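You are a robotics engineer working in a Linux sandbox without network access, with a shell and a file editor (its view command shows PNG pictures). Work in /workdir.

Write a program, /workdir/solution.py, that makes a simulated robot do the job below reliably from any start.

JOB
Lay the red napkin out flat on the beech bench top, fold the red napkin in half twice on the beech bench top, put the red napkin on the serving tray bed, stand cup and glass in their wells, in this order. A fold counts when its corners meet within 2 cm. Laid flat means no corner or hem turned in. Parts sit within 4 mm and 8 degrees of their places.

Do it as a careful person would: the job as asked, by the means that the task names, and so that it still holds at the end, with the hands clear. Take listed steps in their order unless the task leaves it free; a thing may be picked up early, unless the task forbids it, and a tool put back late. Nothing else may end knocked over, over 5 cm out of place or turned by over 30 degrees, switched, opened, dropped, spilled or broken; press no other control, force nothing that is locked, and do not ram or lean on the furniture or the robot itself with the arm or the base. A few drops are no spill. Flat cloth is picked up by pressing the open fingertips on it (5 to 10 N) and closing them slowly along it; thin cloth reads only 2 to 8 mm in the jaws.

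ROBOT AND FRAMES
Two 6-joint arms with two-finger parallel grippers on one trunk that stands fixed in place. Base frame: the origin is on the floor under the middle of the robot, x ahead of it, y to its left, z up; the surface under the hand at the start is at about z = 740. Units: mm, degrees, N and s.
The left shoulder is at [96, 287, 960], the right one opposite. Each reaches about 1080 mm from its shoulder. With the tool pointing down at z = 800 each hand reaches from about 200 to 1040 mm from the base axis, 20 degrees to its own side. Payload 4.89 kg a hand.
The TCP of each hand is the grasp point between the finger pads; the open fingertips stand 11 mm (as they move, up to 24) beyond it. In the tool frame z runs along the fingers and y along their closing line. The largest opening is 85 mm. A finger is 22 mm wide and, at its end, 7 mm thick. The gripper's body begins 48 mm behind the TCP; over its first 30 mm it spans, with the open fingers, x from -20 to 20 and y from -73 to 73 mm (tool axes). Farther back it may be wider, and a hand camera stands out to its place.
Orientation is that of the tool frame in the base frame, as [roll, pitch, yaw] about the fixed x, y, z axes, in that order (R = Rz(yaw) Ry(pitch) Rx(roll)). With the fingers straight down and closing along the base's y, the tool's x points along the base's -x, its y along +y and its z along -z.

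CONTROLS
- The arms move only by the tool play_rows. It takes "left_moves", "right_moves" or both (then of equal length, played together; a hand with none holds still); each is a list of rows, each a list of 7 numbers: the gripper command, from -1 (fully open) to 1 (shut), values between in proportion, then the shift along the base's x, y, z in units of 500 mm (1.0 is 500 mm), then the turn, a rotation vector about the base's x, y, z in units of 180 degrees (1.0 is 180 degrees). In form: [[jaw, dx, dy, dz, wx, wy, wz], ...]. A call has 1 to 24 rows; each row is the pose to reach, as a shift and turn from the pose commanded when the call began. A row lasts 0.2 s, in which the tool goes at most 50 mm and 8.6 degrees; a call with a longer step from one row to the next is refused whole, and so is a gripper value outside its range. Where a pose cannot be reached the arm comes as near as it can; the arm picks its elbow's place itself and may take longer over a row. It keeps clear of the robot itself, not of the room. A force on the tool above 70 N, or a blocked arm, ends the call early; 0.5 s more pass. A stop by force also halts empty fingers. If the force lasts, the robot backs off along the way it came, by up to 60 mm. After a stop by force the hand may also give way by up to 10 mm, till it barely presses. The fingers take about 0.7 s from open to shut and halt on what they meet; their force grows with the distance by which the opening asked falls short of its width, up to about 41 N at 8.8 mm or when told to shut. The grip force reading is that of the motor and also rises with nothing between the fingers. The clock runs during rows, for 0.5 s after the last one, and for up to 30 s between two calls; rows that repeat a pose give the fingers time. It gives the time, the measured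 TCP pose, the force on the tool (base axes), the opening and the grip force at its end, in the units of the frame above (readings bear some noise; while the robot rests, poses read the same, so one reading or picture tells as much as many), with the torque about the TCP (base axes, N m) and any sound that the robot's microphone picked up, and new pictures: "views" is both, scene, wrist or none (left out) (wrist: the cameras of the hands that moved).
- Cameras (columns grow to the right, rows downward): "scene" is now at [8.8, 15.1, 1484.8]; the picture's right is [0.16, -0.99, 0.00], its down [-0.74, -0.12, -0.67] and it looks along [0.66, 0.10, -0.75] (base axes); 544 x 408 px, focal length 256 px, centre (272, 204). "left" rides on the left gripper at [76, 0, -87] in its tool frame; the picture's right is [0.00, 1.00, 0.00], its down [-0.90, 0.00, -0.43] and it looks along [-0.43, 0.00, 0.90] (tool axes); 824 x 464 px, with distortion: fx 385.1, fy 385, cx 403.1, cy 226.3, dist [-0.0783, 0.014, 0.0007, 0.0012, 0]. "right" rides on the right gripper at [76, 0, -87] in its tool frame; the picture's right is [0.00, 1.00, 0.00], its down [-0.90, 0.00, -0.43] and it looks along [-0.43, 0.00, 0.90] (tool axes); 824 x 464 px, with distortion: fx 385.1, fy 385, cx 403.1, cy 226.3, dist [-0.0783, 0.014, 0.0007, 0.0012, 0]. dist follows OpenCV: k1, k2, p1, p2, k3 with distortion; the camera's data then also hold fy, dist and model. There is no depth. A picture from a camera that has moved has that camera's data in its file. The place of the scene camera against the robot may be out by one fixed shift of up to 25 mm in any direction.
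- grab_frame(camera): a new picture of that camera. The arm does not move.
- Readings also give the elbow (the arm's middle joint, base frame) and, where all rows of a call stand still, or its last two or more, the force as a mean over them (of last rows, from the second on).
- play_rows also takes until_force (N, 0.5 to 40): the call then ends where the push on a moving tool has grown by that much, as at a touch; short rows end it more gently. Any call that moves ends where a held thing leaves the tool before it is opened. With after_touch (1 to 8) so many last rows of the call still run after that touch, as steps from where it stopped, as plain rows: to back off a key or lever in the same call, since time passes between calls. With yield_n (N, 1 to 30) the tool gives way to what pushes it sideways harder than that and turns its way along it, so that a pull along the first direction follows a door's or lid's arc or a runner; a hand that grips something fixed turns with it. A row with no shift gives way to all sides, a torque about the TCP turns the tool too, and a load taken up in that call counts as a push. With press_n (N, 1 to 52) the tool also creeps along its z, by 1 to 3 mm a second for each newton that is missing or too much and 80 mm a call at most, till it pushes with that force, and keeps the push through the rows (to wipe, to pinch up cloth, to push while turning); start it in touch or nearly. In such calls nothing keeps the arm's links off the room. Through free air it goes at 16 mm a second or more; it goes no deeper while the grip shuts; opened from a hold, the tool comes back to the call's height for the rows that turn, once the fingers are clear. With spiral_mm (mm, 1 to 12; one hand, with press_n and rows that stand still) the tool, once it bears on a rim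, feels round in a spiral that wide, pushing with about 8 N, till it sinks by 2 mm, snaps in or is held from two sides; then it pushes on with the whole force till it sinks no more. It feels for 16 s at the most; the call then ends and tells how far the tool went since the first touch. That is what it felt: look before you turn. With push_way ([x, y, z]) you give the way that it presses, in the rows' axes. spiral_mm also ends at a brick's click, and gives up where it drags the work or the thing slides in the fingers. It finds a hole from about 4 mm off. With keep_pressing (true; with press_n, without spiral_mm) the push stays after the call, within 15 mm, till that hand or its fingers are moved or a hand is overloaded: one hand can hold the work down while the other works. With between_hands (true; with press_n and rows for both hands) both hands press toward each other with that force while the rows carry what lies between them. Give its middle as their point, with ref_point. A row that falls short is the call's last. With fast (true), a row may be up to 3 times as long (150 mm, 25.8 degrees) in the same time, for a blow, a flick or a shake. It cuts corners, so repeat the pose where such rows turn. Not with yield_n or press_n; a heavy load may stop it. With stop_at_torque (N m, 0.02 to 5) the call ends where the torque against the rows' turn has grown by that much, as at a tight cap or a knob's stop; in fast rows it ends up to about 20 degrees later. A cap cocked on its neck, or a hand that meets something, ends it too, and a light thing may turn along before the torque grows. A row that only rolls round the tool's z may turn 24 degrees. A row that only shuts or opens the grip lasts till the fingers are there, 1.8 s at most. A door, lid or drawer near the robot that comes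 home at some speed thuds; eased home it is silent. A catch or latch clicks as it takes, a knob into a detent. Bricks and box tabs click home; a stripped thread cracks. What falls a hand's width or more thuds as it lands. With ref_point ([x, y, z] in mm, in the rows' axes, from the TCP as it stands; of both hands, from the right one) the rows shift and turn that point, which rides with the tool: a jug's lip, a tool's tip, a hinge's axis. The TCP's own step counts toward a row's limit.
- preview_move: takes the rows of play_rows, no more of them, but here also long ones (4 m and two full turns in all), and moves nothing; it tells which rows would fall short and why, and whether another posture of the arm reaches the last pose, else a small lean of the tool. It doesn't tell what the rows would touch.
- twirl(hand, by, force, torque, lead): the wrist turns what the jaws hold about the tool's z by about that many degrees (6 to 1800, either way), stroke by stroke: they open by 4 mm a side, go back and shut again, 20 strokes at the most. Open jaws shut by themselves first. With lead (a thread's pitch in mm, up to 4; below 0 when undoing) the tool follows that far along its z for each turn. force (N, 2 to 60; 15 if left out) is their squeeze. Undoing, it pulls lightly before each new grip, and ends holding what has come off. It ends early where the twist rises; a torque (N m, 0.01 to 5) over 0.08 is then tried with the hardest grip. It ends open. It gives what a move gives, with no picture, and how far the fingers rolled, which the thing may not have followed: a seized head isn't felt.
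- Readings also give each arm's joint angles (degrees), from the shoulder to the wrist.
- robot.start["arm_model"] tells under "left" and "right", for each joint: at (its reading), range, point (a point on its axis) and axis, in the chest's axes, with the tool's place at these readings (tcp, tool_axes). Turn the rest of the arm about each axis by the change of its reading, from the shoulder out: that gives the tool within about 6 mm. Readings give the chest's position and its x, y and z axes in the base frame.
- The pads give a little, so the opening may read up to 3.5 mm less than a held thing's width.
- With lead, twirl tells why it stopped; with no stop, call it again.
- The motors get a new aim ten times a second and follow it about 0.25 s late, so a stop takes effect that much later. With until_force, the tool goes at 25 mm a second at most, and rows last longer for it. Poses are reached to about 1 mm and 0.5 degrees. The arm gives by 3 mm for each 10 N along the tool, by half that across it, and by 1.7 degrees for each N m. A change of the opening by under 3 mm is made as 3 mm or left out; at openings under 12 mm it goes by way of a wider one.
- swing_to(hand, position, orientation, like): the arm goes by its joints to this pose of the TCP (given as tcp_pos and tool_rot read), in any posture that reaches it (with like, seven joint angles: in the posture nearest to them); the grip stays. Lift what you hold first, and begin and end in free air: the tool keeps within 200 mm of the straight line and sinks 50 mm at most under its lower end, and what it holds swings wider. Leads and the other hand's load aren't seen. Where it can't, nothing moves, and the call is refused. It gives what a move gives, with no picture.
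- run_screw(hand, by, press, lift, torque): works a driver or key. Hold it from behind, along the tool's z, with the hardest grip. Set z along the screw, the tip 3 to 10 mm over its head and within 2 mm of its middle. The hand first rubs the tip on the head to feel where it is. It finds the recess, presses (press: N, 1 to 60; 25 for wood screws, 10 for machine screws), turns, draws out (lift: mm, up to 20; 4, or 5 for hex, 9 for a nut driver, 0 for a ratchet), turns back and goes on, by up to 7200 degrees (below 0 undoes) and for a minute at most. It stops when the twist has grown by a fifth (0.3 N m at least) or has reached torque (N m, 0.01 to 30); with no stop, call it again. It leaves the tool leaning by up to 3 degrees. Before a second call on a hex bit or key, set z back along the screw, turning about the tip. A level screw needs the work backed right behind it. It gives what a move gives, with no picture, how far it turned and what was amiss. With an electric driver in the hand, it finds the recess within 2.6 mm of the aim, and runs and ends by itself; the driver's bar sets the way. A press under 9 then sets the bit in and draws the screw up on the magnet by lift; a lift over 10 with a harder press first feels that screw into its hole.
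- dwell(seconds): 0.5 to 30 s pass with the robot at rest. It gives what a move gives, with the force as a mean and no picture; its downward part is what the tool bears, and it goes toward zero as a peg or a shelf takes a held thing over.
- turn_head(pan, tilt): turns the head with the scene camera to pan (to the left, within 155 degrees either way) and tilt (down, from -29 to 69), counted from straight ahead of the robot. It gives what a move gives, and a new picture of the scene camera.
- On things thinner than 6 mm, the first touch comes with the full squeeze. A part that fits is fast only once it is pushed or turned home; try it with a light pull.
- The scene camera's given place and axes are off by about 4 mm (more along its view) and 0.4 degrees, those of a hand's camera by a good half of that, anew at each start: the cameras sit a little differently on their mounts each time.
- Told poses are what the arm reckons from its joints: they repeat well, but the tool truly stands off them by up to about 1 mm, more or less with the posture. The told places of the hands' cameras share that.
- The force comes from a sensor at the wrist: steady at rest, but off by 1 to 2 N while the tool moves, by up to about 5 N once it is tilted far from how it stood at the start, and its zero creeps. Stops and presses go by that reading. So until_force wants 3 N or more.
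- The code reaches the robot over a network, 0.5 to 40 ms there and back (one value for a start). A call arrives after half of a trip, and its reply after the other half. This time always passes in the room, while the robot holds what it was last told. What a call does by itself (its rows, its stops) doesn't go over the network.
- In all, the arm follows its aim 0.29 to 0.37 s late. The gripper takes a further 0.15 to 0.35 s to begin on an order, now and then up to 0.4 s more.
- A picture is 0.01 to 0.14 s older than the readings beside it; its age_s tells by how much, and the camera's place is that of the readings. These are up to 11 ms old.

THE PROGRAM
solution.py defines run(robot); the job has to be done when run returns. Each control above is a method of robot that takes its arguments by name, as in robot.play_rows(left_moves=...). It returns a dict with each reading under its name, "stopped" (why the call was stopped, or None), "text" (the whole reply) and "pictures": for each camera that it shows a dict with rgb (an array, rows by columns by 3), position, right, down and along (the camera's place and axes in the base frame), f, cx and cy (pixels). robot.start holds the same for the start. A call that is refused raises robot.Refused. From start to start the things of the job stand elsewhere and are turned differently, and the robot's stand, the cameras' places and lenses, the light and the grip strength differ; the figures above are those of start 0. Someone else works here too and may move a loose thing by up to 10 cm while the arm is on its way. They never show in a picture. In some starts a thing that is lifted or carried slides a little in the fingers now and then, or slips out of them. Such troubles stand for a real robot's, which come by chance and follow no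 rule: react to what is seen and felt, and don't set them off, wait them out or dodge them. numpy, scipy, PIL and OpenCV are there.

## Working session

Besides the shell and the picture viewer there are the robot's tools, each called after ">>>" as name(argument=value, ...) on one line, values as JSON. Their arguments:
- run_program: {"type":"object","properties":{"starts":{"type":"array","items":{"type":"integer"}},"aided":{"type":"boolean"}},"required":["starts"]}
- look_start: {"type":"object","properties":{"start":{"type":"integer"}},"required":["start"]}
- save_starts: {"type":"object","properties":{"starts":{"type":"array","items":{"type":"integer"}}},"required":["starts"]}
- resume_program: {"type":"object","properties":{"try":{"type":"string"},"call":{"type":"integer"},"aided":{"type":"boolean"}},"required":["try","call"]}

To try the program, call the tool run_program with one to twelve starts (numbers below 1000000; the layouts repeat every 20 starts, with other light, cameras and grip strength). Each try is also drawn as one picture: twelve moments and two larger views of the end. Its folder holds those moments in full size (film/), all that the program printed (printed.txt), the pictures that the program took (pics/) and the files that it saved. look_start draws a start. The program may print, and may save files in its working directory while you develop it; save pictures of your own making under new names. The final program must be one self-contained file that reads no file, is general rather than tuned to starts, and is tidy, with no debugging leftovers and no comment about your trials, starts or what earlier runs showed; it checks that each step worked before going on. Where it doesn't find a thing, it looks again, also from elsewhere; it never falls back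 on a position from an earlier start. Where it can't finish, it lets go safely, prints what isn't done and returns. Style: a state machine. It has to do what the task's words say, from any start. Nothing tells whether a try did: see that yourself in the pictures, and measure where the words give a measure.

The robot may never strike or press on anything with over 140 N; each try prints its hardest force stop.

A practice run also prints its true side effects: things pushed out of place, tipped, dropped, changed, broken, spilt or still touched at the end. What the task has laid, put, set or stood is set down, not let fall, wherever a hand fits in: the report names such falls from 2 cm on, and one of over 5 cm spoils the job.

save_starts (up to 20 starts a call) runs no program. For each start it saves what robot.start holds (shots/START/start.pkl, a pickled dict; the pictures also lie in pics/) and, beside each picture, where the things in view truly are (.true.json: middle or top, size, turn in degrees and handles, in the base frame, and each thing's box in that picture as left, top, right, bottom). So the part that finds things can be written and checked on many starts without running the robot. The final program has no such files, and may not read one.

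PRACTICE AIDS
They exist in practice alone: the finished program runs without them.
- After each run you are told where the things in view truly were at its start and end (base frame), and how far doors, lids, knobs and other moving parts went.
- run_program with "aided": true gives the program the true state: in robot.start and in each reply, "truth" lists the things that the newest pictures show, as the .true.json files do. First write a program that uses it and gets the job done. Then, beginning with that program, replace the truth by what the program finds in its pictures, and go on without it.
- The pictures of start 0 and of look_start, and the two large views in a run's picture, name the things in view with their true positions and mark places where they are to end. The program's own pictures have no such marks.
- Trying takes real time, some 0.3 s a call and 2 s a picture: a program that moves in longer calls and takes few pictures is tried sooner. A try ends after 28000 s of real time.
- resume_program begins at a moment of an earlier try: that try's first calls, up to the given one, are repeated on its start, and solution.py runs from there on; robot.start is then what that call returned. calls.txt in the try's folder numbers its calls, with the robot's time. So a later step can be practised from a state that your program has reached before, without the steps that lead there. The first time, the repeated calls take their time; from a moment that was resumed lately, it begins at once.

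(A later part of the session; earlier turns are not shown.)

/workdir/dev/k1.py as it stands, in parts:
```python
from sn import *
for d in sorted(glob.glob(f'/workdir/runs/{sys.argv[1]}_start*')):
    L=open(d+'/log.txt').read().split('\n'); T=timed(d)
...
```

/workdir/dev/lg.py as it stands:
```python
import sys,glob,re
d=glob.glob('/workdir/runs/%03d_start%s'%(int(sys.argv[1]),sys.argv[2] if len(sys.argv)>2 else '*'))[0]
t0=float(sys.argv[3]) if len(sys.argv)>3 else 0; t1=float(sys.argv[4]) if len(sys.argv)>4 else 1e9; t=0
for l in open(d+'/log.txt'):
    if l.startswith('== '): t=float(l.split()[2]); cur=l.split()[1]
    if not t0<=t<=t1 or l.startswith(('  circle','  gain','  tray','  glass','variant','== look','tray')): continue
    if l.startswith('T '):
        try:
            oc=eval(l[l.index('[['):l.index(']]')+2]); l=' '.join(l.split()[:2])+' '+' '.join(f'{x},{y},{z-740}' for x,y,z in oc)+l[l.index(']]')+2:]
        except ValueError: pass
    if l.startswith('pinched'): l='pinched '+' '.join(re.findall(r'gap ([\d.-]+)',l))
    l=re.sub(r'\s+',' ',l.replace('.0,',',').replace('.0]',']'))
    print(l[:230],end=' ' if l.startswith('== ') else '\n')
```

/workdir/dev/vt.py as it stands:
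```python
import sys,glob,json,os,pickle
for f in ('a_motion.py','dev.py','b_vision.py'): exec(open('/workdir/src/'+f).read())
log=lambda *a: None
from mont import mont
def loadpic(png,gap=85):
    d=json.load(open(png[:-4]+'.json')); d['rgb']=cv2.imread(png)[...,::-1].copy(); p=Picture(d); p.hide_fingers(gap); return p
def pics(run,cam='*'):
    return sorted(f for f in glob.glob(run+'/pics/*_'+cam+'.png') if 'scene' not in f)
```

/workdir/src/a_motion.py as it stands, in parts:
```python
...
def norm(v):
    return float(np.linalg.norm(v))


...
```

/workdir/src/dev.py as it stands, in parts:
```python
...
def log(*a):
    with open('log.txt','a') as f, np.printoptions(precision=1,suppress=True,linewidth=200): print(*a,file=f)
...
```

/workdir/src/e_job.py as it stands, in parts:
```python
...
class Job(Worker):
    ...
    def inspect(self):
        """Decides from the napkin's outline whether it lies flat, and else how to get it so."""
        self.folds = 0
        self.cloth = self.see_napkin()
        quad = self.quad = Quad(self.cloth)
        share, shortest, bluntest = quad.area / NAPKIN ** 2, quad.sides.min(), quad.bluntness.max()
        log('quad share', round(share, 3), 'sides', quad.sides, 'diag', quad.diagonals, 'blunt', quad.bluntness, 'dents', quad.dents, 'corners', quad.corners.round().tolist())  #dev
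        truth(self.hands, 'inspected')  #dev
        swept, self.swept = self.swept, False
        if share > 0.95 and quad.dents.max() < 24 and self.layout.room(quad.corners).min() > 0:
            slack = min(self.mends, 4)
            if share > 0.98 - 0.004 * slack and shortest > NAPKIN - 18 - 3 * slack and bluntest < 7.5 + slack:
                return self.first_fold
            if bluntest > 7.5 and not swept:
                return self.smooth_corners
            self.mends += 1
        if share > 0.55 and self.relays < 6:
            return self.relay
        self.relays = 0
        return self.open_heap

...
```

```bash
cd /workdir/src; ls -ltr --time-style=+%H:%M x_*.py | awk '{print $6,$7}' | tr '\n' ' '; echo; for f in x_k.py x_n.py x_o.py x_q.py; do echo "## $f"; cat $f | cut -c1-260; done
```

```text
18:32 x_f1.py 18:38 x_p1.py 18:42 x_p2.py 18:50 x_s1.py 19:01 x_f2.py 19:12 x_f3.py 19:15 x_f4.py 19:18 x_f5.py 19:31 x_g1.py 19:50 x_common.py 19:50 x_f6.py 19:52 x_g2.py 20:05 x_z1.py 20:13 x_g3.py 20:26 x_c1.py 22:02 x_m1.py 23:22 x_base.py 23:22 x_i1.py 23:46 x_e1.py 23:50 x_e2.py 00:04 x_e3.py 00:10 x_h.py 00:10 x_e4.py 00:15 x_e5.py 00:19 x_r.py 00:19 x_e6.py 00:30 x_k1.py 00:34 x_k2.py 00:41 x_k.py 03:28 x_n.py 03:37 x_o.py 03:49 x_q.py 04:16 x_s.py 04:36 x_t.py 04:56 x_w.py 05:07 x_y.py 05:07 x_u.py 05:19 x_z.py 05:19 x_v.py 07:26 x_pv.py 07:30 x_go.py 
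## x_k.py
def arrange(grips,mid,z,turn,tilt=0,extra=0,keep=0):
    c=middle_of(grips)
    return {h:within_reach(h,pose(np.asarray(mid)+turned((p[:2]-c)*(1+extra/2/norm(p[:2]-c)),turn),z,p[3]+turn,keep*turned(p[4:],turn)+(-tilt,0))) for h,p in grips.items()}
def through(H,stages,step,**k): H.move({h:[s[h] for s in stages] for h in HANDS},step=step,**k)
def edge_lay(E,g,length,y,margin,turn,op,tag,lift=None,extra=0,tilt=0,z=40):
    H=E.hands; xe=E.layout.bench.low[0]; c=middle_of(g); top=length+35
    st=[arrange(g,c+d,zz,0,keep=1) for d,zz in (lift or [(0,100),(0,top)])]; c=middle_of(st[-1]); goal=np.array([xe-25,y]); n=1+int(abs(turn)/15)
    st+=[arrange(g,c+(goal-c)*k/n,top,turn*k/n,0,extra*k/n,min(1,2-2*k/n)) for k in range(1,n+1)]
    through(H,st,40); H.call('dwell',seconds=1); E.oc(tag+' hang')
    through(H,[arrange(g,goal,z+15,turn,0,extra)],30); H.call('dwell',seconds=V.get('rest',0.5)); E.oc(tag+' below')
    through(H,[arrange(g,(xe+60,y),z,turn,tilt,extra),arrange(g,(xe+length+margin-25,y),V.get('z2',25),turn,tilt,extra),arrange(g,(xe+length+margin,y),8,turn,tilt,extra)],V.get('speed',20)); E.oc(tag+' laid')
    E.release(HANDS,op); return E.oc(tag+' off')
def best_grip(h,xy,closing,turn=0):
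    return min((nearest_yaw(h,pose(xy,0,bearing(closing)+t)) for t in (90,-90)),key=lambda p:abs(p[3]+turn/2-Arm(h,p).azimuth))
def look(E,h=430,cell=1.5):
    E.cloth=E.see_napkin(height=h,cell=cell); q=Quad(E.cloth); log('quad',round(q.area/NAPKIN**2,3),'sides',q.sides,'diag',q.diagonals,'blunt',q.bluntness,'dents',q.dents); return q
def facing(q,way): return int(np.argmin([left_of(q.along(k))@way for k in range(4)]))
def relay_far(E,y=0):
    q=look(E); k=facing(q,np.array([1,0])); n=left_of(q.along(k)); s=V.get('side',42)/q.sides[k]
    pts=sorted([q.on_side(k,t)+12*n for t in (s,1-s)],key=lambda p:-p[1])
    g={h:best_grip(h,p,n) for h,p in zip(HANDS,pts)}; E.pinch(g,40)
    return edge_lay(E,g,330,y,30,wrap(90-bearing(pts[0]-pts[1])),40,'RE',lift=[(0,100),(150*n,250),(300*n,365)],extra=V.get('x0',0))
def fold1(E,y=0):
    q=look(E); k=facing(q,np.array([0,1])); a,b=q.on_side(k),q.on_side(k+2); u=unit(b-a); i=V.get('in1',14)
    g={'left':best_grip('left',a+i*u,left_of(u)),'right':best_grip('right',b-i*u,left_of(u))}; E.pinch(g,V.get('op1',44),9)
    oc=edge_lay(E,g,175,y,V.get('m1',40),wrap(90-bearing(a-b)),30,'F1',extra=V.get('x1',0),tilt=V.get('t1',20))
    pairs(oc,'F1'); return oc
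def pairs(oc,tag):
    D=cdist(oc,oc); log('R',tag,np.sort(D[np.triu_indices(4,1)]).round(0),(oc-oc.mean(0)).round().astype(int).tolist() if tag=='F2' else '')
def fold2(E,y=0):
    H=E.hands; q=look(E,380,1.0); k=facing(q,np.array([1,0])); a,b=q.on_side(k),q.on_side(k+2); u=unit(b-a)
    pa,pb=a+V.get('ins',18)*u,b-V.get('inh',40)*u
    le=V.get('lean',12); g={'left':nearest_yaw('left',pose(pa,0,bearing(u),le*u),prefer=-170),'right':nearest_yaw('right',pose(pb,0,bearing(-u),-le*u))}
    log('grips',g,clearance(*g.values()))
    op=V.get('op2',76); H.travel({h:at_height(p,HOVER) for h,p in g.items()},gap=op)
    H.move({h:[at_height(p,7)] for h,p in g.items()},step=25.0)
    H.grip(HANDS,[op]*5+list(np.arange(op-V.get('cs',15),11,-V.get('cs',15)))+[V.get('ask',0)]*5,press_n=V.get('f2',10)); show(H,'pinched'); H.holding={h:'napkin' for h in HANDS}; E.oc('pinched')
    oc=edge_lay(E,g,175,y,V.get('m2',50),wrap(90-bearing(a-b)),30,'F2',extra=V.get('x2',0),tilt=V.get('t2',20))
    pairs(oc,'F2'); return oc
def wide_shot(E,name,half=150,px=440):
    g=Grid.around(E.napkin_xy,half,2*half/px); m=Map([E.view(E.napkin_xy,330)],g,4.)
    im=np.dstack([np.exp(m.mix(np.float32(v)))-6 for v in np.eye(3)[::-1]]).clip(0,255).astype(np.uint8); cv2.imwrite(name+'.png',im[::-1,::-1])
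## x_n.py
def rel(E,tag,mid):
    H=E.hands; H.call('grab_frame',camera='scene'); n=thing(H)
    if n is None: log('R',tag,'unseen'); return
    oc=np.array(n['own_corners'],float); D=cdist(oc,oc)
    log('R',tag,(oc-[mid[0],mid[1],740]).astype(int).tolist(),'max',D.max().round(),'gaps',[H.gap(h) for h in HANDS],'Fz',[H.reading[h+'_force'][2] for h in HANDS],'M',[H.reading[h+'_moment'][0] for h in HANDS])
def close(E,names,op,f,mid):
    H=E.hands; cs=V.get('cs')
    closing=list(np.arange(op-cs,11,-cs)) if cs else [*np.arange(op-5,44,-5),*np.arange(min(op-10,42),11,-10)]
    if V.get('steps'):
        H.grip(names,[op]*5,press_n=f); rel(E,'pressed',mid)
        for part in np.array_split(closing,V['steps']):
            H.grip(names,list(part),press_n=f); rel(E,'closing',mid); [H.picture(h) for h in names]
        H.grip(names,[V.get('ask',0)]*5,press_n=f)
    elif V.get('free'):
        H.grip(names,[op]*5+closing,press_n=f)
        H.move({h:[shifted(H.pose(h),up=V['free'])] for h in names},short=True); H.grip(names,[0]*3)
    else: H.grip(names,[op]*5+closing+[V.get('ask',0)]*5,press_n=f)
def experiment(E,H):
    spine,hems=np.array(V['line'],float); u=unit(hems-spine); w=left_of(u); mid=(spine+hems)/2
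    a=spine+V.get('ins',18)*u+V.get('offs',0)*w; b=hems-V.get('inh',40)*u+V.get('offh',0)*w
    ll,lr=V.get('lean',(11,11)); op=V.get('op',76); f=V.get('f',5)
    g={'left':nearest_yaw('left',pose(a,0,bearing(u),ll*u),prefer=-170),'right':nearest_yaw('right',pose(b,0,bearing(-u),-lr*u))}
    log('clear',clearance(*g.values()))
    H.travel({h:at_height(p,HOVER) for h,p in g.items()},gap=op)
    for names in V.get('order',[HANDS]):
        H.move({h:[at_height(g[h],5+0.15*norm(g[h][4:]))] for h in names},step=25.0,short=True)
        for o1,o2 in V.get('gather',[]):
            H.grip(names,[o1]*5+list(np.linspace(o1,o2,5)[1:])+[o2],press_n=f)
            for _ in range(3):
                try: H.move({h:[at_height(g[h],14)] for h in names},short=True,gap=o2+4); break
                except Setback as e: log('R stop',e)
            H.grip(names,[op]*2); rel(E,'gathered',mid); H.picture('right')
            H.move({h:[at_height(g[h],3+0.15*norm(g[h][4:]))] for h in names},step=25.0,short=True)
        close(E,names,op,f,mid)
        if len(names)==1 and V.get('raise') and names==V['order'][0]:
            H.move({h:[shifted(H.pose(h),up=V['raise'])] for h in names},step=10,short=True)
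    rel(E,'pinched',mid); [H.picture(h) for h in HANDS]
    H.move({h:[at_height(g[h],100),at_height(g[h],210)] for h in HANDS},step=35.0,short=True)
    H.call('dwell',seconds=1.0); rel(E,'hang',mid)
## x_o.py
def rel(E,tag,mid):
    H=E.hands; H.call('grab_frame',camera='scene'); n=thing(H)
    if n is None: log('R',tag,'unseen'); return
    oc=np.array(n['own_corners'],float); D=cdist(oc,oc)
    log('R',tag,(oc-[mid[0],mid[1],740]).astype(int).tolist(),'max',D.max().round(),'top',n['top_z']-740,'gaps',[H.gap(h) for h in HANDS],'F',[H.reading[h+'_force'] for h in HANDS],'r',H.pose('right')[:3].round()-[mid[0],mid[1],740])
def standing(p,op,up=0.0):
    lean=norm(p[4:]); q=at_height(p,11*np.sin(np.radians(lean))+2+up); q[:3]+=tool_axes(p)[:,2]*13*(op/85)**2.4; return q
def tolerant(f):
    for _ in range(3):
        try: return f()
        except Setback as e: log('R stop',e)
def stroke(H,names,o1,o2,f):
    H.grip(names,[o1]*5+list(np.linspace(o1,o2,2+int((o1-o2)/V.get('cs',9)))[1:])+[o2],press_n=f)
def squeeze(H,names,free):
    if free: tolerant(lambda: H.move({h:[shifted(H.pose(h),up=free)] for h in names},short=True)); H.grip(names,[0]*3)
    else: H.grip(names,[0]*5,press_n=V.get('f',5))
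def experiment(E,H):
    spine,hems=np.array(V['line'],float); u=unit(hems-spine); w=left_of(u); mid=(spine+hems)/2
    lam=V.get('lam',45); f=V.get('f',5); op=V.get('op',84); g1=V.get('g1',35)
    a=spine+V.get('ins',18)*u; b=hems-(V.get('d',15)+11*np.cos(np.radians(lam)))*u
    g={'left':nearest_yaw('left',pose(a,0,bearing(u)),prefer=-170),'right':nearest_yaw('right',pose(b,0,bearing(-u),-lam*u))}
    log('clear',clearance(*g.values()))
    H.travel({h:at_height(p,HOVER) for h,p in g.items()},gap=op)
    H.move({h:[standing(g[h],op,3)] for h in HANDS},step=25.0,short=True)
    stroke(H,HANDS,op,g1,f); rel(E,'first',mid)
    stroke(H,['left'],g1,12,f); squeeze(H,['left'],4)
    for o1,o2 in V.get('more',[(84,12)]):
        tolerant(lambda: H.move({'right':[standing(g['right'],g1,8)]},short=True,gap=H.jaw['right']+4))
        H.move({'right':[standing(g['right'],o1,8)]*2},short=True,gap=o1); H.picture('right')
        H.move({'right':[standing(g['right'],o1,2)]},short=True)
        stroke(H,['right'],o1,o2,f); rel(E,'more',mid)
    H.picture('right'); squeeze(H,['right'],V.get('free',0))
    rel(E,'pinched',mid); [H.picture(h) for h in HANDS]
    dz={'left':0,'right':V.get('dz',-14)}
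    H.move({h:[at_height(g[h],100+dz[h]),at_height(g[h],210+dz[h])] for h in HANDS},step=35.0,short=True)
    H.call('dwell',seconds=1.0); rel(E,'hang',mid)
## x_q.py
def rel(E,tag,mid=(0,0)):
    H=E.hands; H.call('grab_frame',camera='scene'); n=thing(H)
    if n is None: log('R',tag,'unseen'); return
    oc=np.array(n['own_corners'],float); D=cdist(oc,oc)
    log('R',tag,(oc-[mid[0],mid[1],740]).astype(int).tolist(),'pairs',np.sort(D[np.triu_indices(4,1)])[[0,1,5]].round(),'top',n['top_z']-740,'gaps',[H.gap(h) for h in HANDS])
def tolerant(f):
    for _ in range(3):
        try: return f()
        except Setback as e: log('R stop',e)
def keep(E,name,half,px=500):
    g=Grid.around(E.cloth.centre,half,2*half/px); m=Map(E.pics,g,3.)
    im=np.dstack([np.exp(m.mix(np.float32(v)))-6 for v in np.eye(3)[::-1]]).clip(0,255).astype(np.uint8); cv2.imwrite(name+'.png',im[::-1,::-1][:px,:px])
def see(E,name,height,half,cell=1.0):
    E.pics=[]; view=E.view
    E.view=lambda *a,**k: (E.pics.append(view(*a,**k)),E.pics[-1])[1]
    E.cloth=E.see_napkin(height=height,cell=cell); E.view=view; E.quad=Quad(E.cloth); keep(E,name,half); rel(E,name)
    q=E.quad; log('R quad',q.sides,'blunt',q.bluntness,'dents',q.dents)
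def begin(E):
    for h,m in zip(HANDS,V['mount']): E.hands.mounting[h]=np.r_[m[:2],np.radians(m[2:])]
    E.oc('start')
def pinch2(E,g,ops,f,free):
    H=E.hands; names=list(g)
    top=max(ops.values())
    H.travel({h:at_height(p,HOVER) for h,p in g.items()},gap=top)
    low={h:at_height(p,5+0.15*norm(p[4:])-13*(ops[h]/85)**2.4*0) for h,p in g.items()}
    H.play({h:[at_height(g[h],30),low[h],low[h]] for h in names},{h:[ops[h]]*3 for h in names}); 
    n=int((top-12)/8)+1
    gaps={h:[ops[h]]*5+list(np.linspace(ops[h],12,n+1)[1:])+([] if free else [0]*5) for h in names}
    H.play({h:[H.pose(h)]*len(gaps[h]) for h in names},gaps,press_n=f)
    if free:
        tolerant(lambda: H.move({h:[shifted(H.pose(h),up=free)] for h in names},short=True)); H.grip(names,[0]*3)
    H.holding.update({h:'napkin' for h in names})
def dent(E):
    H=E.hands; q=E.quad; k=int(np.argmax([left_of(q.along(k))[0] for k in range(4)])); n=left_of(q.along(k))
    op,inset=V.get('dop',52),V.get('din',20)
    p=E.edge_grips('right',q.on_side(k)+inset*n,n,{})[0]
    H.travel({'right':at_height(p,HOVER)},gap=op); H.move({'right':[at_height(p,5)]},step=25.0)
    gaps=[op]*5+list(np.arange(op-8,11,-8))+[0]*3; shift=np.clip((op-np.array([op]+gaps[:-1],float))/2,0,op/2)*V.get('follow',1)
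    s=H.pose('right'); H.play({'right':[shifted(s,d*n) for d in shift]},{'right':gaps},press_n=6); H.picture('right')
    H.move({'right':[shifted(H.pose('right'),up=4)]*3},gap=16,short=True); tolerant(lambda: H.move({'right':[at_height(H.pose('right'),HOVER)]},short=True))
def f2(E):
    H=E.hands; quad=E.quad; k=int(np.argmin([left_of(quad.along(k))[0] for k in range(4)]))
    across,middle=left_of(unit(quad.along(k)-quad.along(k+2))),(quad.corner(k+2)+quad.corner(k+3))/2
    spine,hems=(E.cloth.border(middle,way*across) for way in (1,-1)); u=unit(hems-spine); w=left_of(u)
    log('R line',spine,hems)
    a,b=spine+V.get('ins',14)*u+V.get('offs',0)*w,hems-V.get('inh',2)*u+V.get('offh',0)*w
    grips,plan=E.plan_pair([g for g in pairs_of_grips(a,b) if norm(g['left'][:2]-a)<1],lambda g: SECOND_FOLD.plan(E.layout,g,lambda c:True))
    pinch2(E,grips,{'left':V.get('ops',48),'right':V.get('oph',48)},V.get('f',6),V.get('free',0)); rel(E,'pinched',(spine+hems)/2); [H.picture(h) for h in HANDS]
    E.lay(plan); E.release(HANDS,30); see(E,'f2',320,150)
def experiment(E,H):
    begin(E)
    if V.get('from','flat')=='flat':
        see(E,'flat',430,240,1.5); dent(E); E.doubted=True; E.first_fold()
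    see(E,'f1',380,220); f2(E)
```

```bash
cd /workdir/runs; for r in $(seq 72 97); do n=$(printf %03d $r); for d in ${n}_start*; do echo -n "$d $(date -r $d/log.txt +%H:%M 2>/dev/null) : "; grep -m1 "^variant" $d/log.txt | sed "s/'layout': \[\[[^a-z]*//; s/'mount': [^a-z]*//; s/'vessels': [^a-z]*//" | cut -c1-200; break; done; done
```

```text
072_start0 02:08 : variant {'limit': 400, 'setbacks': 4, 'stop': 'serve_napkin', 'first': ['LL', 'FL'], 'shake': 1}
073_start5 03:04 : variant {line': [[609.1, -16.7], [431.1, -16.3]], 'steps': 4}
074_start5 03:06 : variant {line': [[609.1, -16.7], [431.1, -16.3]], 'op': 81, 'f': 10}
075_start5 03:08 : variant {line': [[609.1, -16.7], [431.1, -16.3]], 'op': 52, 'f': 8}
076_start5 03:11 : variant {line': [[609.1, -16.7], [431.1, -16.3]], 'lean': [22, 0], 'f': 8, 'op': 81}
077_start5 03:15 : variant {line': [[609.1, -16.7], [431.1, -16.3]], 'op': 84, 'gather': [[84, 48]], 'f': 6, 'cs': 9}
078_start5 03:18 : variant {line': [[609.1, -16.7], [431.1, -16.3]], 'op': 81, 'f': 28, 'cs': 10}
079_start5 03:20 : variant {line': [[609.1, -16.7], [431.1, -16.3]], 'op': 84, 'f': 6, 'free': 4, 'cs': 9}
080_start5 03:29 : variant {line': [[609.1, -16.7], [431.1, -16.3]], 'op': 84, 'gather': [[84, 48]], 'f': 6, 'cs': 9}
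081_start5 03:32 : variant {line': [[609.1, -16.7], [431.1, -16.3]], 'op': 84, 'gather': [[84, 40]], 'f': 6, 'cs': 9, 'free': 4, 'inh': 28}
082_start5 03:40 : variant {line': [[609.1, -16.7], [431.1, -16.3]]}
083_start5 03:44 : variant {line': [[609.1, -16.7], [431.1, -16.3]], 'd': 10, 'g1': 24, 'free': 4, 'dz': -20}
084_start5 04:04 : variant {line': [[609.1, -16.7], [431.1, -16.3]], 
085_start5 04:12 : variant {line': [[609.1, -16.7], [431.1, -16.3]], r': {}, 'l': {}}
086_start5 04:15 : variant {line': [[609.1, -16.7], [431.1, -16.3]], r': {'kind': 'edge'}, 'l': {'kind': 'edge', 'op': 56, 'to': 26, 'follow': 1, 'side': 8}}
087_start5 04:19 : variant {line': [[609.1, -16.7], [431.1, -16.3]], cols': 4, 'r': {'to': 12, 'op': 56}, 'l': {'to': 12, 'D': 42, 'op': 64}}
088_start5 04:23 : variant {line': [[609.1, -16.7], [431.1, -16.3]], cols': 4, 'r': {'kind': 'edge', 'to': 12, 'op': 64, 'side': 14}, 'l': {'kind': 'edge', 'op': 72, 'to': 12, 'follow': 1, 'side': 35}}
089_start5 04:29 : variant {line': [[609.1, -16.7], [431.1, -16.3]], spine': [[615, 151], [618, -205]]}
090_start5 04:34 : variant {line': [[609.1, -16.7], [431.1, -16.3]], spine': [[615, 151], [618, -205]]}
091_start5 04:38 : variant {line': [[609.1, -16.7], [431.1, -16.3]], spine': [[615, 151], [618, -205]]}
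092_start5 04:46 : variant {line': [[609.1, -16.7], [431.1, -16.3]], spine': [[615, 151], [618, -205]]}
093_start5 04:53 : variant {line': [[609.1, -16.7], [431.1, -16.3]], spine': [[615, 151], [618, -205]]}
094_start5 05:02 : variant {line': [[609.1, -16.7], [431.1, -16.3]], spine': [[615, 151], [618, -205]], 'cols': 5}
095_start5 05:13 : variant {line': [[609.1, -16.7], [431.1, -16.3]], spine': [[615, 151], [618, -205]], 'cols': 4}
096_start5 05:26 : variant {line': [[609.1, -16.7], [431.1, -16.3]], spine': [[615, 151], [618, -205]], 'cols': 4, 'yc': -50}
097_start5 05:52 : variant {mount': [[-1.9, 0.8, 0.2, 0.3], [0.1, -1.0, 0.0, 0.1]], at': [587, -22], 'limit': 600, 'setbacks': 2, 'iron': 12, 'stop': 'serve_vessel'}
```

```bash
cd /workdir/runs; for s in 2003 2009 2002 2016 2013 2005 2006; do echo "-- $s"; grep -E "^T (FOLD1|corner|both|near)|^fold1" 102_start$s/log.txt | cut -c1-210 | sed 's/open [0-9.]* top [0-9.]*//; s/share.*corners/ /' | head -9; grep -A1 -B3 "^T corner" 102_start$s/log.txt | grep "^pinched" | cut -c1-260; done
```

```text
-- 2003
fold1 lengths [368.  360.1] widths [179.3 179.4]   [[449.0, -272.0], [629.0, -280.0], [453.0, 96.0], [632.0, 80.0]] overhang -67 slant 90
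T FOLD1 t 243.4 [[453, 91, 743], [454, 82, 743], [451, -271, 741], [449, -260, 742]]  pairs [  9.1  11.2 362. ]
fold1 lengths [369.  361.3] widths [180.2 182. ]   [[332.0, -100.0], [412.0, -262.0], [654.0, 79.0], [728.0, -88.0]] overhang 50 slant 29
T FOLD1 t 261.0 [[652, 72, 743], [645, 67, 743], [352, -102, 709], [359, -95, 712]]  pairs [  8.6  10.3 348.5]
T corner t 277.1 [[652, 72, 743], [645, 67, 743], [343, -94, 768], [352, -95, 722]]  pairs [  8.6  46.9 351.7]
T both t 285.7 [[649, 65, 743], [642, 60, 743], [350, -106, 777], [355, -104, 715]]  pairs [  8.6  62.2 346.1]
T near t 294.2 [[649, 65, 743], [642, 60, 743], [615, 49, 807], [546, -135, 770]]  pairs [  8.6  70.3 226.6]
pinched t 277.1 | l [356.3, -114.1, 746.0, -171.1, 7.3, -44.4] F[-1.0, -1.8, 0.4] gap 1.6 ff 43.3 | r [421.4, -242.4, 840.5, 29.1, -0.4, 0.0] F[-0.1, 0.3, -0.3] gap 66.4 ff 0.1
-- 2009
fold1 lengths [371.8 357. ] widths [180.1 174. ]   [[401.0, -233.0], [581.0, -240.0], [406.0, 139.0], [579.0, 117.0]] overhang -67 slant
T FOLD1 t 226.4 [[409, 132, 748], [407, 120, 744], [403, -233, 741], [402, -218, 742]]  pairs [ 12.8  15.1 365.1]
fold1 lengths [370.4 359.1] widths [180.9 176.3]   [[283.0, -60.0], [363.0, -223.0], [611.0, 113.0], [678.0, -51.0]] overhang 51 slant 2
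T FOLD1 t 244.4 [[607, 107, 748], [597, 103, 744], [303, -62, 709], [308, -55, 718]]  pairs [ 11.5  12.4 350. ]
T corner t 261.0 [[607, 107, 748], [597, 103, 744], [292, -57, 765], [302, -52, 740]]  pairs [ 11.5  27.4 355.5]
T both t 269.7 [[604, 98, 749], [592, 93, 744], [300, -72, 774], [304, -62, 724]]  pairs [ 13.9  51.1 349.2]
T near t 278.4 [[604, 98, 749], [592, 93, 744], [573, 83, 801], [469, -44, 756]]  pairs [ 13.9  60.9 196.1]
pinched t 261.0 | l [308.8, -73.9, 745.5, -171.1, 7.1, -44.8] F[-1.0, 0.0, 1.2] gap 1.7 ff 28.1 | r [372.9, -203.4, 839.6, 28.2, -0.0, -0.4] F[0.0, -0.1, 0.1] gap 66.1 ff 0.1
-- 2002
fold1 lengths [368.9 359.4] widths [179.2 177.7]   [[504.0, -234.0], [683.0, -239.0], [500.0, 135.0], [678.0, 120.0]] overhang -70 slant
T FOLD1 t 240.6 [[508, 130, 745], [510, 119, 742], [506, -234, 741], [504, -219, 741]]  pairs [ 11.6  15.1 364. ]
fold1 lengths [368.1 360.1] widths [179.7 179. ]   [[383.0, -61.0], [462.0, -223.0], [707.0, 113.0], [779.0, -52.0]] overhang 51 slant 2
T FOLD1 t 257.9 [[707, 105, 744], [698, 98, 742], [400, -62, 712], [409, -54, 718]]  pairs [ 11.6  13.5 350.9]
T corner t 274.0 [[708, 105, 744], [699, 98, 742], [395, -56, 767], [409, -54, 766]]  pairs [ 11.6  14.2 352.7]
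T both t 286.6 [[703, 97, 745], [694, 90, 742], [401, -73, 771], [415, -67, 774]]  pairs [ 11.8  15.5 347.5]
T near t 295.1 [[705, 96, 745], [696, 89, 742], [654, 70, 799], [659, 73, 800]]  pairs [ 5.9 11.8 78.7]
pinched t 274.0 | l [408.3, -75.3, 745.6, -171.1, 7.5, -44.6] F[-0.7, -2.5, 2.3] gap 2.4 ff 3.8 | r [471.7, -203.3, 839.8, 28.1, 0.1, -0.0] F[0.4, -0.1, -0.5] gap 66.0 ff 0.1
-- 2016
fold1 lengths [365.9 359.6] widths [178.1 174.5]   [[505.0, -231.0], [683.0, -239.0], [509.0, 134.0], [683.0, 120.0]] overhang -71 slant 90
T FOLD1 t 310.6 [[505, 129, 748], [506, 120, 744], [502, -232, 741], [500, -223, 741]]  pairs [  9.2   9.9 361.1]
fold1 lengths [366.2 359.7] widths [179.7 179.6]   [[385.0, -59.0], [466.0, -220.0], [706.0, 118.0], [780.0, -46.0]] overhang 49 slant 29
T FOLD1 t 328.5 [[701, 113, 748], [695, 107, 745], [399, -61, 711], [408, -55, 711]]  pairs [  9.   10.8 350.5]
T corner t 344.8 [[702, 112, 748], [696, 106, 744], [395, -48, 771], [409, -63, 755]]  pairs [  9.4  26.  347. ]
T both t 357.4 [[700, 111, 749], [694, 105, 745], [401, -62, 782], [415, -76, 765]]  pairs [  9.4  26.1 347. ]
T near t 366.0 [[709, 112, 748], [702, 107, 745], [659, 88, 810], [670, 77, 793]]  pairs [ 9.1 23.  83.2]
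pinched t 344.8 | l [411.0, -73.4, 744.8, -170.9, 6.9, -44.7] F[3.0, 0.2, 0.0] gap 2.2 ff 43.4 | r [476.4, -201.7, 839.9, 29.0, 0.3, 0.1] F[-0.1, 0.1, 0.1] gap 65.9 ff 0.0
-- 2013
fold1 lengths [370.7 359.1] widths [174.4 181. ]   [[408.0, 158.0], [582.0, 138.0], [403.0, -212.0], [584.0, -221.0]] overhang -74 slant -90
T FOLD1 t 226.2 [[410, 150, 744], [408, 142, 742], [403, -211, 741], [402, -199, 742]]  pairs [  8.5  12.1 361.1]
fold1 lengths [370.8 356.4] widths [174.3 180.4]   [[277.0, 73.0], [380.0, 215.0], [599.0, -110.0], [693.0, 44.0]] overhang 57 slant -29
T FOLD1 t 241.3 [[301, 72, 710], [296, 66, 724], [599, -109, 741], [588, -104, 742]]  pairs [ 12.1  16.  350.3]
T corner t 252.9 [[294, 66, 766], [306, 56, 774], [599, -109, 741], [588, -104, 742]]  pairs [ 12.1  17.5 352.5]
T both t 260.9 [[302, 80, 776], [315, 70, 784], [592, -105, 741], [583, -100, 741]]  pairs [ 10.3  18.2 345.8]
T near t 269.4 [[559, -78, 806], [537, -66, 807], [591, -105, 741], [582, -99, 741]]  pairs [10.8 25.1 93.8]
pinched t 252.9 | l [390.0, 196.0, 839.2, -29.3, 0.0, 0.2] F[0.1, 0.0, 0.7] gap 65.9 ff 0.0 | r [301.7, 86.5, 744.6, 171.1, 7.2, 44.5] F[1.7, 0.7, -1.4] gap 1.9 ff 35.1
-- 2005
fold1 lengths [362.4 359. ] widths [178.4 179.5]   [[455.0, 145.0], [634.0, 139.0], [457.0, -218.0], [636.0, -220.0]] overhang -69 slant -90
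T FOLD1 t 300.6 [[456, 144, 747], [458, 137, 748], [457, -216, 741], [465, -207, 743]]  pairs [  7.3  12.2 360.1]
fold1 lengths [362.2 356.7] widths [178.2 178.9]   [[334.0, 67.0], [427.0, 219.0], [650.0, -110.0], [739.0, 46.0]] overhang 52 slant -29
T FOLD1 t 316.1 [[347, 68, 713], [341, 65, 741], [650, -109, 741], [646, -98, 743]]  pairs [ 11.9  28.8 354.6]
T corner t 328.0 [[343, 63, 765], [352, 57, 771], [650, -109, 741], [646, -98, 743]]  pairs [ 11.9  12.4 352.7]
T both t 336.0 [[351, 77, 773], [360, 71, 779], [644, -98, 741], [640, -87, 743]]  pairs [ 11.9  12.4 342.8]
T near t 344.7 [[620, -83, 804], [604, -77, 809], [652, -99, 741], [647, -89, 743]]  pairs [11.4 17.8 86.1]
pinched t 328.0 | l [436.6, 199.6, 840.0, -29.1, -0.3, 0.1] F[-0.6, -0.1, 0.8] gap 66.1 ff 0.1 | r [359.0, 80.6, 746.0, 171.2, 7.3, 44.2] F[-1.3, -2.3, 1.0] gap 2.0 ff 42.6
-- 2006
fold1 lengths [371.4 356.4] widths [177.4 167. ]   [[459.0, 195.0], [636.0, 176.0], [457.0, -176.0], [624.0, -180.0]] overhang -73 slant -91
T FOLD1 t 253.6 [[456, 192, 741], [459, 176, 743], [457, -176, 741], [457, -163, 741]]  pairs [ 13.   16.4 368. ]
fold1 lengths [371.7 356.9] widths [177.3 166.6]   [[326.0, 29.0], [427.0, 175.0], [652.0, -150.0], [735.0, -6.0]] overhang 60 slant -30
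T FOLD1 t 269.6 [[343, 24, 708], [347, 19, 731], [652, -150, 741], [640, -145, 741]]  pairs [ 13.   23.9 356.2]
fold1 lengths [371.2 354.5] widths [177.3 166.9]   [[328.0, 26.0], [426.0, 175.0], [658.0, -144.0], [737.0, 3.0]] overhang 58 slant -28
T FOLD1 t 285.9 [[342, 24, 710], [348, 18, 730], [657, -144, 741], [645, -139, 741]]  pairs [ 13.   21.7 358.3]
fold1 lengths [371.2 354.4] widths [177.4 167. ]   [[328.0, 26.0], [427.0, 174.0], [658.0, -144.0], [737.0, 3.0]] overhang 58 slant -28
T FOLD1 t 301.9 [[342, 24, 709], [348, 18, 729], [657, -144, 741], [645, -139, 741]]  pairs [ 13.   21.7 358.4]
fold1 lengths [371.2 355.3] widths [177.4 167.1]   [[328.0, 26.0], [426.0, 175.0], [658.0, -144.0], [737.0, 3.0]] overhang 58 slant -28
```

```bash
cd /workdir/dev; cat pq.py; cat sn.py; cat src/x_z.py ../src/x_z.py 2>/dev/null | cut -c1-220 | head -60
```

```text
# pq.py run tag start... : hand pictures just after a truth tag, with the true corners drawn in
from sn import *
run,tag=sys.argv[1:3]; ims=[]; n=int(os.environ.get('COLS',3)); W=int(os.environ.get('W',520)); b,a=map(float,os.environ.get('WIN','0,0.7').split(','))
for s in sys.argv[3:]:
    d=f'/workdir/runs/{run}_start{s}'; t0,t1,oc=moments(d,tag)[int(os.environ.get('IDX',0))]
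    for t,f in timed(d):
        if t1+b<=t<=t1+a and 'scene' not in f and os.environ.get('CAM','') in f.split('_')[-1]:
            im=cv2.imread(f); im=np.uint8(255*(im/255.)**0.75); P=loadpic(f)
            for q in oc:
                uv=P.project(np.array([q],float)); uv=np.ravel(uv[0] if isinstance(uv,tuple) else uv)[:2]
                if np.all(np.abs(uv)<2000): cv2.circle(im,(int(uv[0]),int(uv[1])),4,(255,0,0),-1)
            im=cv2.resize(im,(W,W*464//824),interpolation=cv2.INTER_AREA); cv2.putText(im,f'{s} {t:.0f} {f.split("_")[-1][0]}',(3,15),0,0.55,(0,255,0),2); ims.append(im)
while len(ims)%n: ims.append(ims[0]*0)
cv2.imwrite('m.png',np.vstack([np.hstack(ims[i:i+n]) for i in range(0,len(ims),n)]))
# sn.py run tag start:index ... -> top-down views of what the program saw at logged moments
from vt import *
import re
def timed(d):
    ts=[float(l.split()[1]) for l in open(d+"/calls.txt") if "grab_frame" in l]; fs=sorted(glob.glob(d+"/pics/*.png"))
    return list(zip(ts[::-1],fs[::-1]))[::-1]
def timed0(d):
    ts=[float(l.split()[1]) for l in open(d+'/calls.txt') if 'grab_frame' in l]
    fs=sorted(glob.glob(d+'/pics/*.png'))[3:]
    return list(zip(ts,fs))
def colour(P,g,z=2.):
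    m=Map(P,g,z)
    return np.ascontiguousarray(np.dstack([np.exp(m.mix(np.float32(v)))-6 for v in np.eye(3)[::-1]]).clip(0,255).astype(np.uint8))
def moments(d,tag):
    out=[];t0=0
    for l in open(d+'/log.txt'):
        if l.startswith('== '): t0=float(l.split()[2])
        if l.startswith('T '+tag): out.append((t0,float(l.split()[3]),np.array(eval(l[l.index('[['):l.index(']]')+2]))))
    return out
if __name__=='__main__':
    run,tag=sys.argv[1:3]; ims=[]; half=float(os.environ.get('HALF',240)); px=int(os.environ.get('PX',380))
    for a in sys.argv[3:]:
        s,idx=a.split(':'); d=f'/workdir/runs/{run}_start{s}'; M=moments(d,tag)
        for i in (range(len(M)) if idx=='*' else map(int,idx.split(','))):
            t0,t1,oc=M[i]
            P=[loadpic(f) for t,f in timed(d) if t0<t<=t1+0.05 and 'scene' not in f]
            c=(oc[:,:2].min(0)+oc[:,:2].max(0))/2
            if tag=='FOLD1' or tag=='FOLD2' or tag=='SERVED':
                g=Grid.around(c,330,3.); m=Map(P,g,2.); r=g.morph((m.mix(RED)>0.45)&m.seen,cv2.MORPH_CLOSE,8); lab,n=ndimage.label(r); k=1+np.argmax(ndimage.sum(r,lab,range(1,n+1))); c=g.points()[lab==k].mean(0)
            g=Grid.around(c,half,2*half/px); im=colour(P,g)
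            for q in oc: cv2.circle(im,tuple(((q[:2]-g.low)/g.cell)[::-1].astype(int).tolist()),3,(255,0,0),-1)
            im=np.ascontiguousarray(im[::-1,::-1][:px,:px]); cv2.putText(im,f'{s}:{i}',(3,15),0,0.55,(0,255,0),2); ims.append(im)
    n=int(os.environ.get('COLS',4))
    while len(ims)%n: ims.append(ims[0]*0)
    cv2.imwrite('m.png',np.vstack([np.hstack(ims[i:i+n]) for i in range(0,len(ims),n)]))
def to_edge(E):
    H=E.hands; q=E.quad; k=int(np.argmax([left_of(q.along(k))[0] for k in range(4)])); C=q.corner(k+1)
    u=unit(q.along(k+2)-q.along(k)); v=-left_of(u); W=(q.sides[(k+1)%4]+q.sides[k-1])/2; L=q.sides[k]
    edge=E.layout.bench.low[0]; goal=np.array([edge-V.get('O',52),V.get('y0',-60)]); turn=wrap(V.get('az',28)-bearing(u))
    mid=C+L/2*u+W/2*v; mid2=goal+turned(mid-C,turn)
    st=lambda t,z: {h:within_reach(h,pose(mid+t*(mid2-mid)+turned(SIDE[h]*(L/2-V.get('pin',75))*u,t*turn),z,bearing(-SIDE[h]*u)+t*turn)) for h in HANDS}
    H.travel(st(0,HOVER),gap=V.get('pg',76)); H.move({h:[p] for h,p in st(0,-2).items()},step=25.,short=True); H.grip(HANDS,[V.get('pg',76)]*5,press_n=4)
    z=np.mean([height_of(p) for p in H.poses().values()]); ss=[st(t,z) for t in np.linspace(0,1,9)[1:]]
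    log('R clear',[round(clearance(*s.values())) for s in ss],z)
    H.move({h:[s[h] for s in ss] for h in HANDS},step=14.,press_n=4,short=True); rel(E,'slid',goal)
    H.move({h:[at_height(p,HOVER)] for h,p in H.poses().items()},short=True); E.napkin_xy=mid2
    return goal,turned(u,turn),L,W
def fold2(E,oc):
    H=E.hands; order=np.argsort(oc[:,1]); ids=order[:2]; far=order[2:]
    C,u,L,W=to_edge(E); oc=see(E,'f1b',380,230); CROPS.append(cv2.resize(cv2.imread('f1b.png'),(340,340))[20:320]); c=E.cloth; v=-left_of(u)
    a,b=[c.border(C+s*u,v) for s in (100,L-100)]; u=unit(b-a); v=-left_of(u); C=a+u*((c.border(a+(W-25)*v,u)-a)@u)
    q=E.quad; goal,gs=[q.corners[np.argmax(q.corners@(u+w*v))] for w in (-1,1)]; S0=c.border(C+30*u,-v)-30*u
    log('R C',C,'u',bearing(u),'goal',goal,gs,'S0',S0,'true',oc[ids,:2].mean(0),oc[far,:2].mean(0))
    edge=E.layout.bench.low[0]; x=edge-V.get('cl',23); hem=C+u*(x-C[0])/u[0]; a=V.get('a',45); gap=V.get('gap',66); n=np.array([0,-1.]); cs,sn=heading(a)
    def P(d,z,g):  # lower fingertip d inside the hem at height z
        back=13*(g/85)**2.4
        return pose(hem+(d+g/2*cs+back*sn)*n,z+g/2*sn-back*cs,-180,a*n)
    d,deep=V.get('d',20),V.get('deep',-36); op=V.get('ops',44); ends,ins=V.get('ends',18),V.get('ins',12)
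    S=nearest_yaw('right',pose(S0+ends*u-ins*v,0,bearing(u)))
    log('R roll',Arm('left',P(d,deep,gap)).roll,Arm('left',P(d,deep,gap)).spare_reach(),clearance(P(d,deep,gap),at_height(S,HOVER)))
    H.travel({'left':P(-35,90,gap),'right':at_height(S,100)},gap=gap)
    H.move({'left':[P(-35,20,gap)]},short=True); crop(H,'left')
    t=H.move({'left':[P(-25,deep,gap),P(d,deep,gap)]},step=6.,short=True,until_force=8); log('R touched',t); crop(H,'left')
    steps=[(deep/2,gap-8),(-6,gap-20),(0,30),(3,14),(5,0),(5,0),(5,0),(5,0)]
    H.play({'left':[P(d,z,g) for z,g in steps]},{'left':[g for z,g in steps]}); H.holding['left']='napkin'; crop(H,'left'); tip=H.pose('left')[:2]
    ug,vg=(tip-C)@u,(tip-C)@v; log('R grip',ug,vg); rel(E,'gripped',C,ids)
    H.move({'left':[shifted(H.pose('left'),V.get('give',14)*v,10)]},short=True)
    H.move({'right':[at_height(S,40)]},gap=op); ready(E,'right',S,op); close_on(E,'right',op,0); H.holding['right']='napkin'; crop(H,'right'); now=rel(E,'both',C,ids)
    log('R far moved',now[far,:2].mean(0)-oc[far,:2].mean(0)); P0=H.poses(); b2=V.get('b',50); az=bearing(v)+V.get('laz',15)
    last={'left':pose(goal+(vg+V.get('lv',0))*v-(ug+V.get('lu',0))*u,V.get('zr',14),az+90,b2*heading(az)),'right':pose(gs-ends*u-V.get('lands',24)*v,V.get('zl',14),P0['right'][3]-V.get('yaw',170))}
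    ways={h:[] for h in HANDS}
    for t,z,r in V.get('arc',[(0.08,35,0.03),(0.25,90,0.25),(0.48,150,0.5),(0.7,105,0.75),(0.9,42,0.97),(1,0,1)]):
        for h in HANDS:
            p=P0[h]+r*(last[h]-P0[h]); p[:3]=P0[h][:3]+t*(last[h][:3]-P0[h][:3]); p[2]=max(p[2],740+z); p[:2]-=(h=='right')*V.get('slack',15)*min(1,8*r*(1-r))*v; ways[h].append(p)
    log('R free',[(round(clearance(l,r)),int(Arm('left',l).is_possible()),int(Arm('right',r).is_possible())) for l,r in zip(ways['left'],ways['right'])])
    if min(clearance(l,r) for l,r in zip(ways['left'],ways['right']))<5: return
    H.move({h:w[:3] for h,w in ways.items()},step=25,short=True); rel(E,'top',goal)
    H.move({h:w[3:5] for h,w in ways.items()},step=25,short=True); rel(E,'near',goal); crop(H,'left'); crop(H,'right')
    H.move({h:w[5:] for h,w in ways.items()},step=12,short=True); rel(E,'down',goal); crop(H,'left'); crop(H,'right')
    R=H.poses(); H.holding={h:None for h in HANDS}; o=heading(az)
    tolerant(lambda: H.play({'left':[shifted(R['left'],up=z) for z in (1,3,4,4)],'right':[shifted(R['right'],up=4)]*4},{'left':[14]*4,'right':[30]*4}))
    tolerant(lambda: H.move({'left':[shifted(R['left'],-30*o,8),shifted(R['left'],-50*o,70)],'right':[shifted(R['right'],up=40),shifted(R['right'],up=90)]},step=12,short=True))
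    rel(E,'off',goal); see(E,'f2',320,150); CROPS.append(cv2.resize(cv2.imread('f2.png'),(340,340))[20:320]); crop(H,'left')
def experiment(E,H):
    begin(E); oc=fold1(E) if V.get('f1',1) else see(E,'f1',380,200)
    CROPS.append(cv2.resize(cv2.imread('f1.png'),(340,340))[20:320]); fold2(E,oc)
```

```bash
cd /workdir/dev; cat > fq.py <<'E'
# fq.py run: what inspect measured and decided, beside the truth
import sys,glob,re,numpy as np
for d in sorted(glob.glob(f'/workdir/runs/{sys.argv[1]}_start*')):
    L=open(d+'/log.txt').read().split('\n'); print('--',d.split('start')[1])
    for i,l in enumerate(L):
        if l.startswith('quad share'):
            sh=float(l.split()[2]); v=[np.array(x.split(),float) for x in re.findall(r'\[([-\d. ]+)\]',l)[:4]]
            nx=next(x for x in L[i:]+['== end 0'] if x.startswith('== ')).split()
            s=''
            if L[i+1].startswith('T '):
                t=L[i+1]; oc=np.array(eval(t[t.index('[['):t.index(']]')+2]),float); s=f"| true {np.linalg.norm(oc[:,:2]-np.roll(oc[:,:2],-1,0),axis=1).round().astype(int)} z {(oc[:,2]-740).astype(int)} top {float(t.split('top')[1].split()[0])-740:.0f}"
            if sh>0.9: print(f"{float(nx[2]):4.0f} {sh:.3f} s{v[0].round().astype(int)} b{v[2].round().astype(int)} d{v[3].max():.0f} {nx[1][:6]}",s)
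            else: print(f"{float(nx[2]):4.0f} {sh:.2f} {nx[1]}")
E
python3 fq.py 102
```

```text
-- 2000
 157 0.36 open_heap
 175 0.37 open_heap
 214 0.71 relay
 248 0.82 relay
 286 0.977 s[342 352 346 345] b[ 5 18  8  2] d20 smooth | true [349 350 325 325] z [ 1 12  1 19] top 19
 312 0.993 s[348 357 354 351] b[3 8 9 1] d17 relay | true [349 350 347 348] z [ 1 12  1 10] top 15
 353 0.996 s[355 338 336 347] b[ 0 13  3  2] d10 smooth | true [329 343 348 330] z [ 1 25  1 15] top 25
 368 1.006 s[357 342 346 348] b[1 4 2 2] d12 first_ | true [329 343 353 335] z [ 1 25  1  8] top 25
-- 2002
 122 0.37 open_heap
 140 0.36 open_heap
 177 0.79 relay
 212 0.990 s[351 346 339 342] b[2 1 2 1] d12 first_ | true [351 347 351 336] z [3 1 5 1] top 13
-- 2003
 121 0.36 open_heap
 136 0.37 open_heap
 174 0.82 relay
 209 0.995 s[357 352 339 350] b[3 1 3 3] d14 first_ | true [350 348 354 337] z [1 4 1 1] top 12
-- 2004
 124 0.36 open_heap
 142 0.36 open_heap
 177 0.77 relay
 213 0.972 s[350 349 344 343] b[10  2  1  3] d15 smooth | true [351 341 351 334] z [1 9 1 1] top 15
 228 0.974 s[352 348 347 347] b[9 2 2 4] d16 relay | true [351 341 351 341] z [1 9 1 1] top 15
 265 0.991 s[355 354 349 361] b[ 3  3  4 12] d25 relay | true [354 353 357 336] z [1 1 1 2] top 11
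 302 0.985 s[352 345 349 353] b[2 0 4 6] d14 first_ | true [353 348 354 343] z [1 4 1 1] top 15
-- 2005
 123 0.36 open_heap
 165 0.78 relay
 199 0.977 s[340 353 345 339] b[7 2 0 2] d19 relay | true [353 346 352 332] z [1 2 1 1] top 15
 235 0.984 s[339 346 346 345] b[1 3 3 5] d42 relay | true [352 351 353 336] z [15  1  1  1] top 15
 271 0.979 s[356 344 345 338] b[2 0 4 4] d14 first_ | true [354 347 351 341] z [13  2  2  1] top 15
-- 2006
 134 0.37 open_heap
 174 0.85 relay
 216 1.000 s[353 353 351 358] b[5 1 3 7] d17 first_ | true [355 348 354 346] z [1 1 1 1] top 10
 339 0.49 open_heap
 377 0.51 open_heap
-- 2007
 140 0.36 open_heap
 181 0.82 relay
 220 0.977 s[351 348 337 348] b[3 0 2 5] d14 relay | true [353 348 354 330] z [7 3 1 1] top 16
 254 0.962 s[354 352 326 338] b[6 3 2 1] d21 relay | true [352 352 349 326] z [8 1 1 3] top 15
 288 0.979 s[353 342 344 347] b[3 1 3 5] d17 first_ | true [351 350 353 337] z [5 3 1 1] top 11
-- 2009
 114 0.37 open_heap
 158 0.84 relay
 196 0.986 s[353 350 344 347] b[3 2 2 5] d18 first_ | true [349 349 353 340] z [10  5  1  1] top 16
-- 2012
 137 0.37 open_heap
 152 0.37 open_heap
 192 0.85 relay
 227 0.989 s[350 354 344 353] b[2 2 3 9] d17 smooth | true [353 349 356 339] z [1 1 1 1] top 10
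 248 0.993 s[350 354 355 344] b[8 3 2 2] d18 relay | true [354 349 356 339] z [1 1 1 1] top 10
 286 1.002 s[350 354 338 352] b[7 3 1 2] d20 first_ | true [355 353 352 341] z [1 1 1 1] top 15
-- 2013
 120 0.37 open_heap
 162 0.84 relay
 196 1.000 s[351 352 348 351] b[2 1 2 6] d12 first_ | true [349 344 352 340] z [1 7 1 1] top 14
-- 2015
 124 0.37 open_heap
 164 0.79 relay
 202 0.980 s[349 355 345 360] b[16  2  3  9] d17 smooth | true [347 335 354 341] z [ 3 31  1  1] top 31
 226 0.976 s[362 340 359 347] b[ 5  0  3 12] d19 relay | true [357 350 352 343] z [ 3  0 -3  1] top 15
 260 1.002 s[357 359 337 350] b[5 7 2 1] d15 first_ | true [357 355 349 337] z [4 2 1 1] top 14
 295 0.54 open_heap
 326 0.52 open_heap
 358 0.55 open_heap
 391 1.026 s[361 348 361 348] b[6 2 1 5] d17 first_ | true [335 354 345 356] z [ 1 12 16  9] top 16
-- 2016
 119 0.36 open_heap
 136 0.36 open_heap
 176 0.81 relay
 211 0.979 s[356 347 338 336] b[1 1 4 0] d15 relay | true [348 347 353 337] z [8 6 2 1] top 14
 246 0.967 s[356 347 339 343] b[4 3 3 2] d17 relay | true [350 353 355 332] z [6 3 1 2] top 14
 281 0.984 s[337 356 348 347] b[2 2 2 2] d13 first_ | true [348 348 356 344] z [7 4 1 1] top 14
```

```bash
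cd /workdir/dev; LAST=1 HALF=130 PX=330 COLS=4 python3 tv.py 102 FOLD2 2002 2003 2007 2009 2012 2013 2016 2005; python3 lg.py 102 2004 372 400 | cut -c1-200 | head -30
```

```text
== check_second_fold 397.2  SETBACK the napkin's outline was not seen all round 
```

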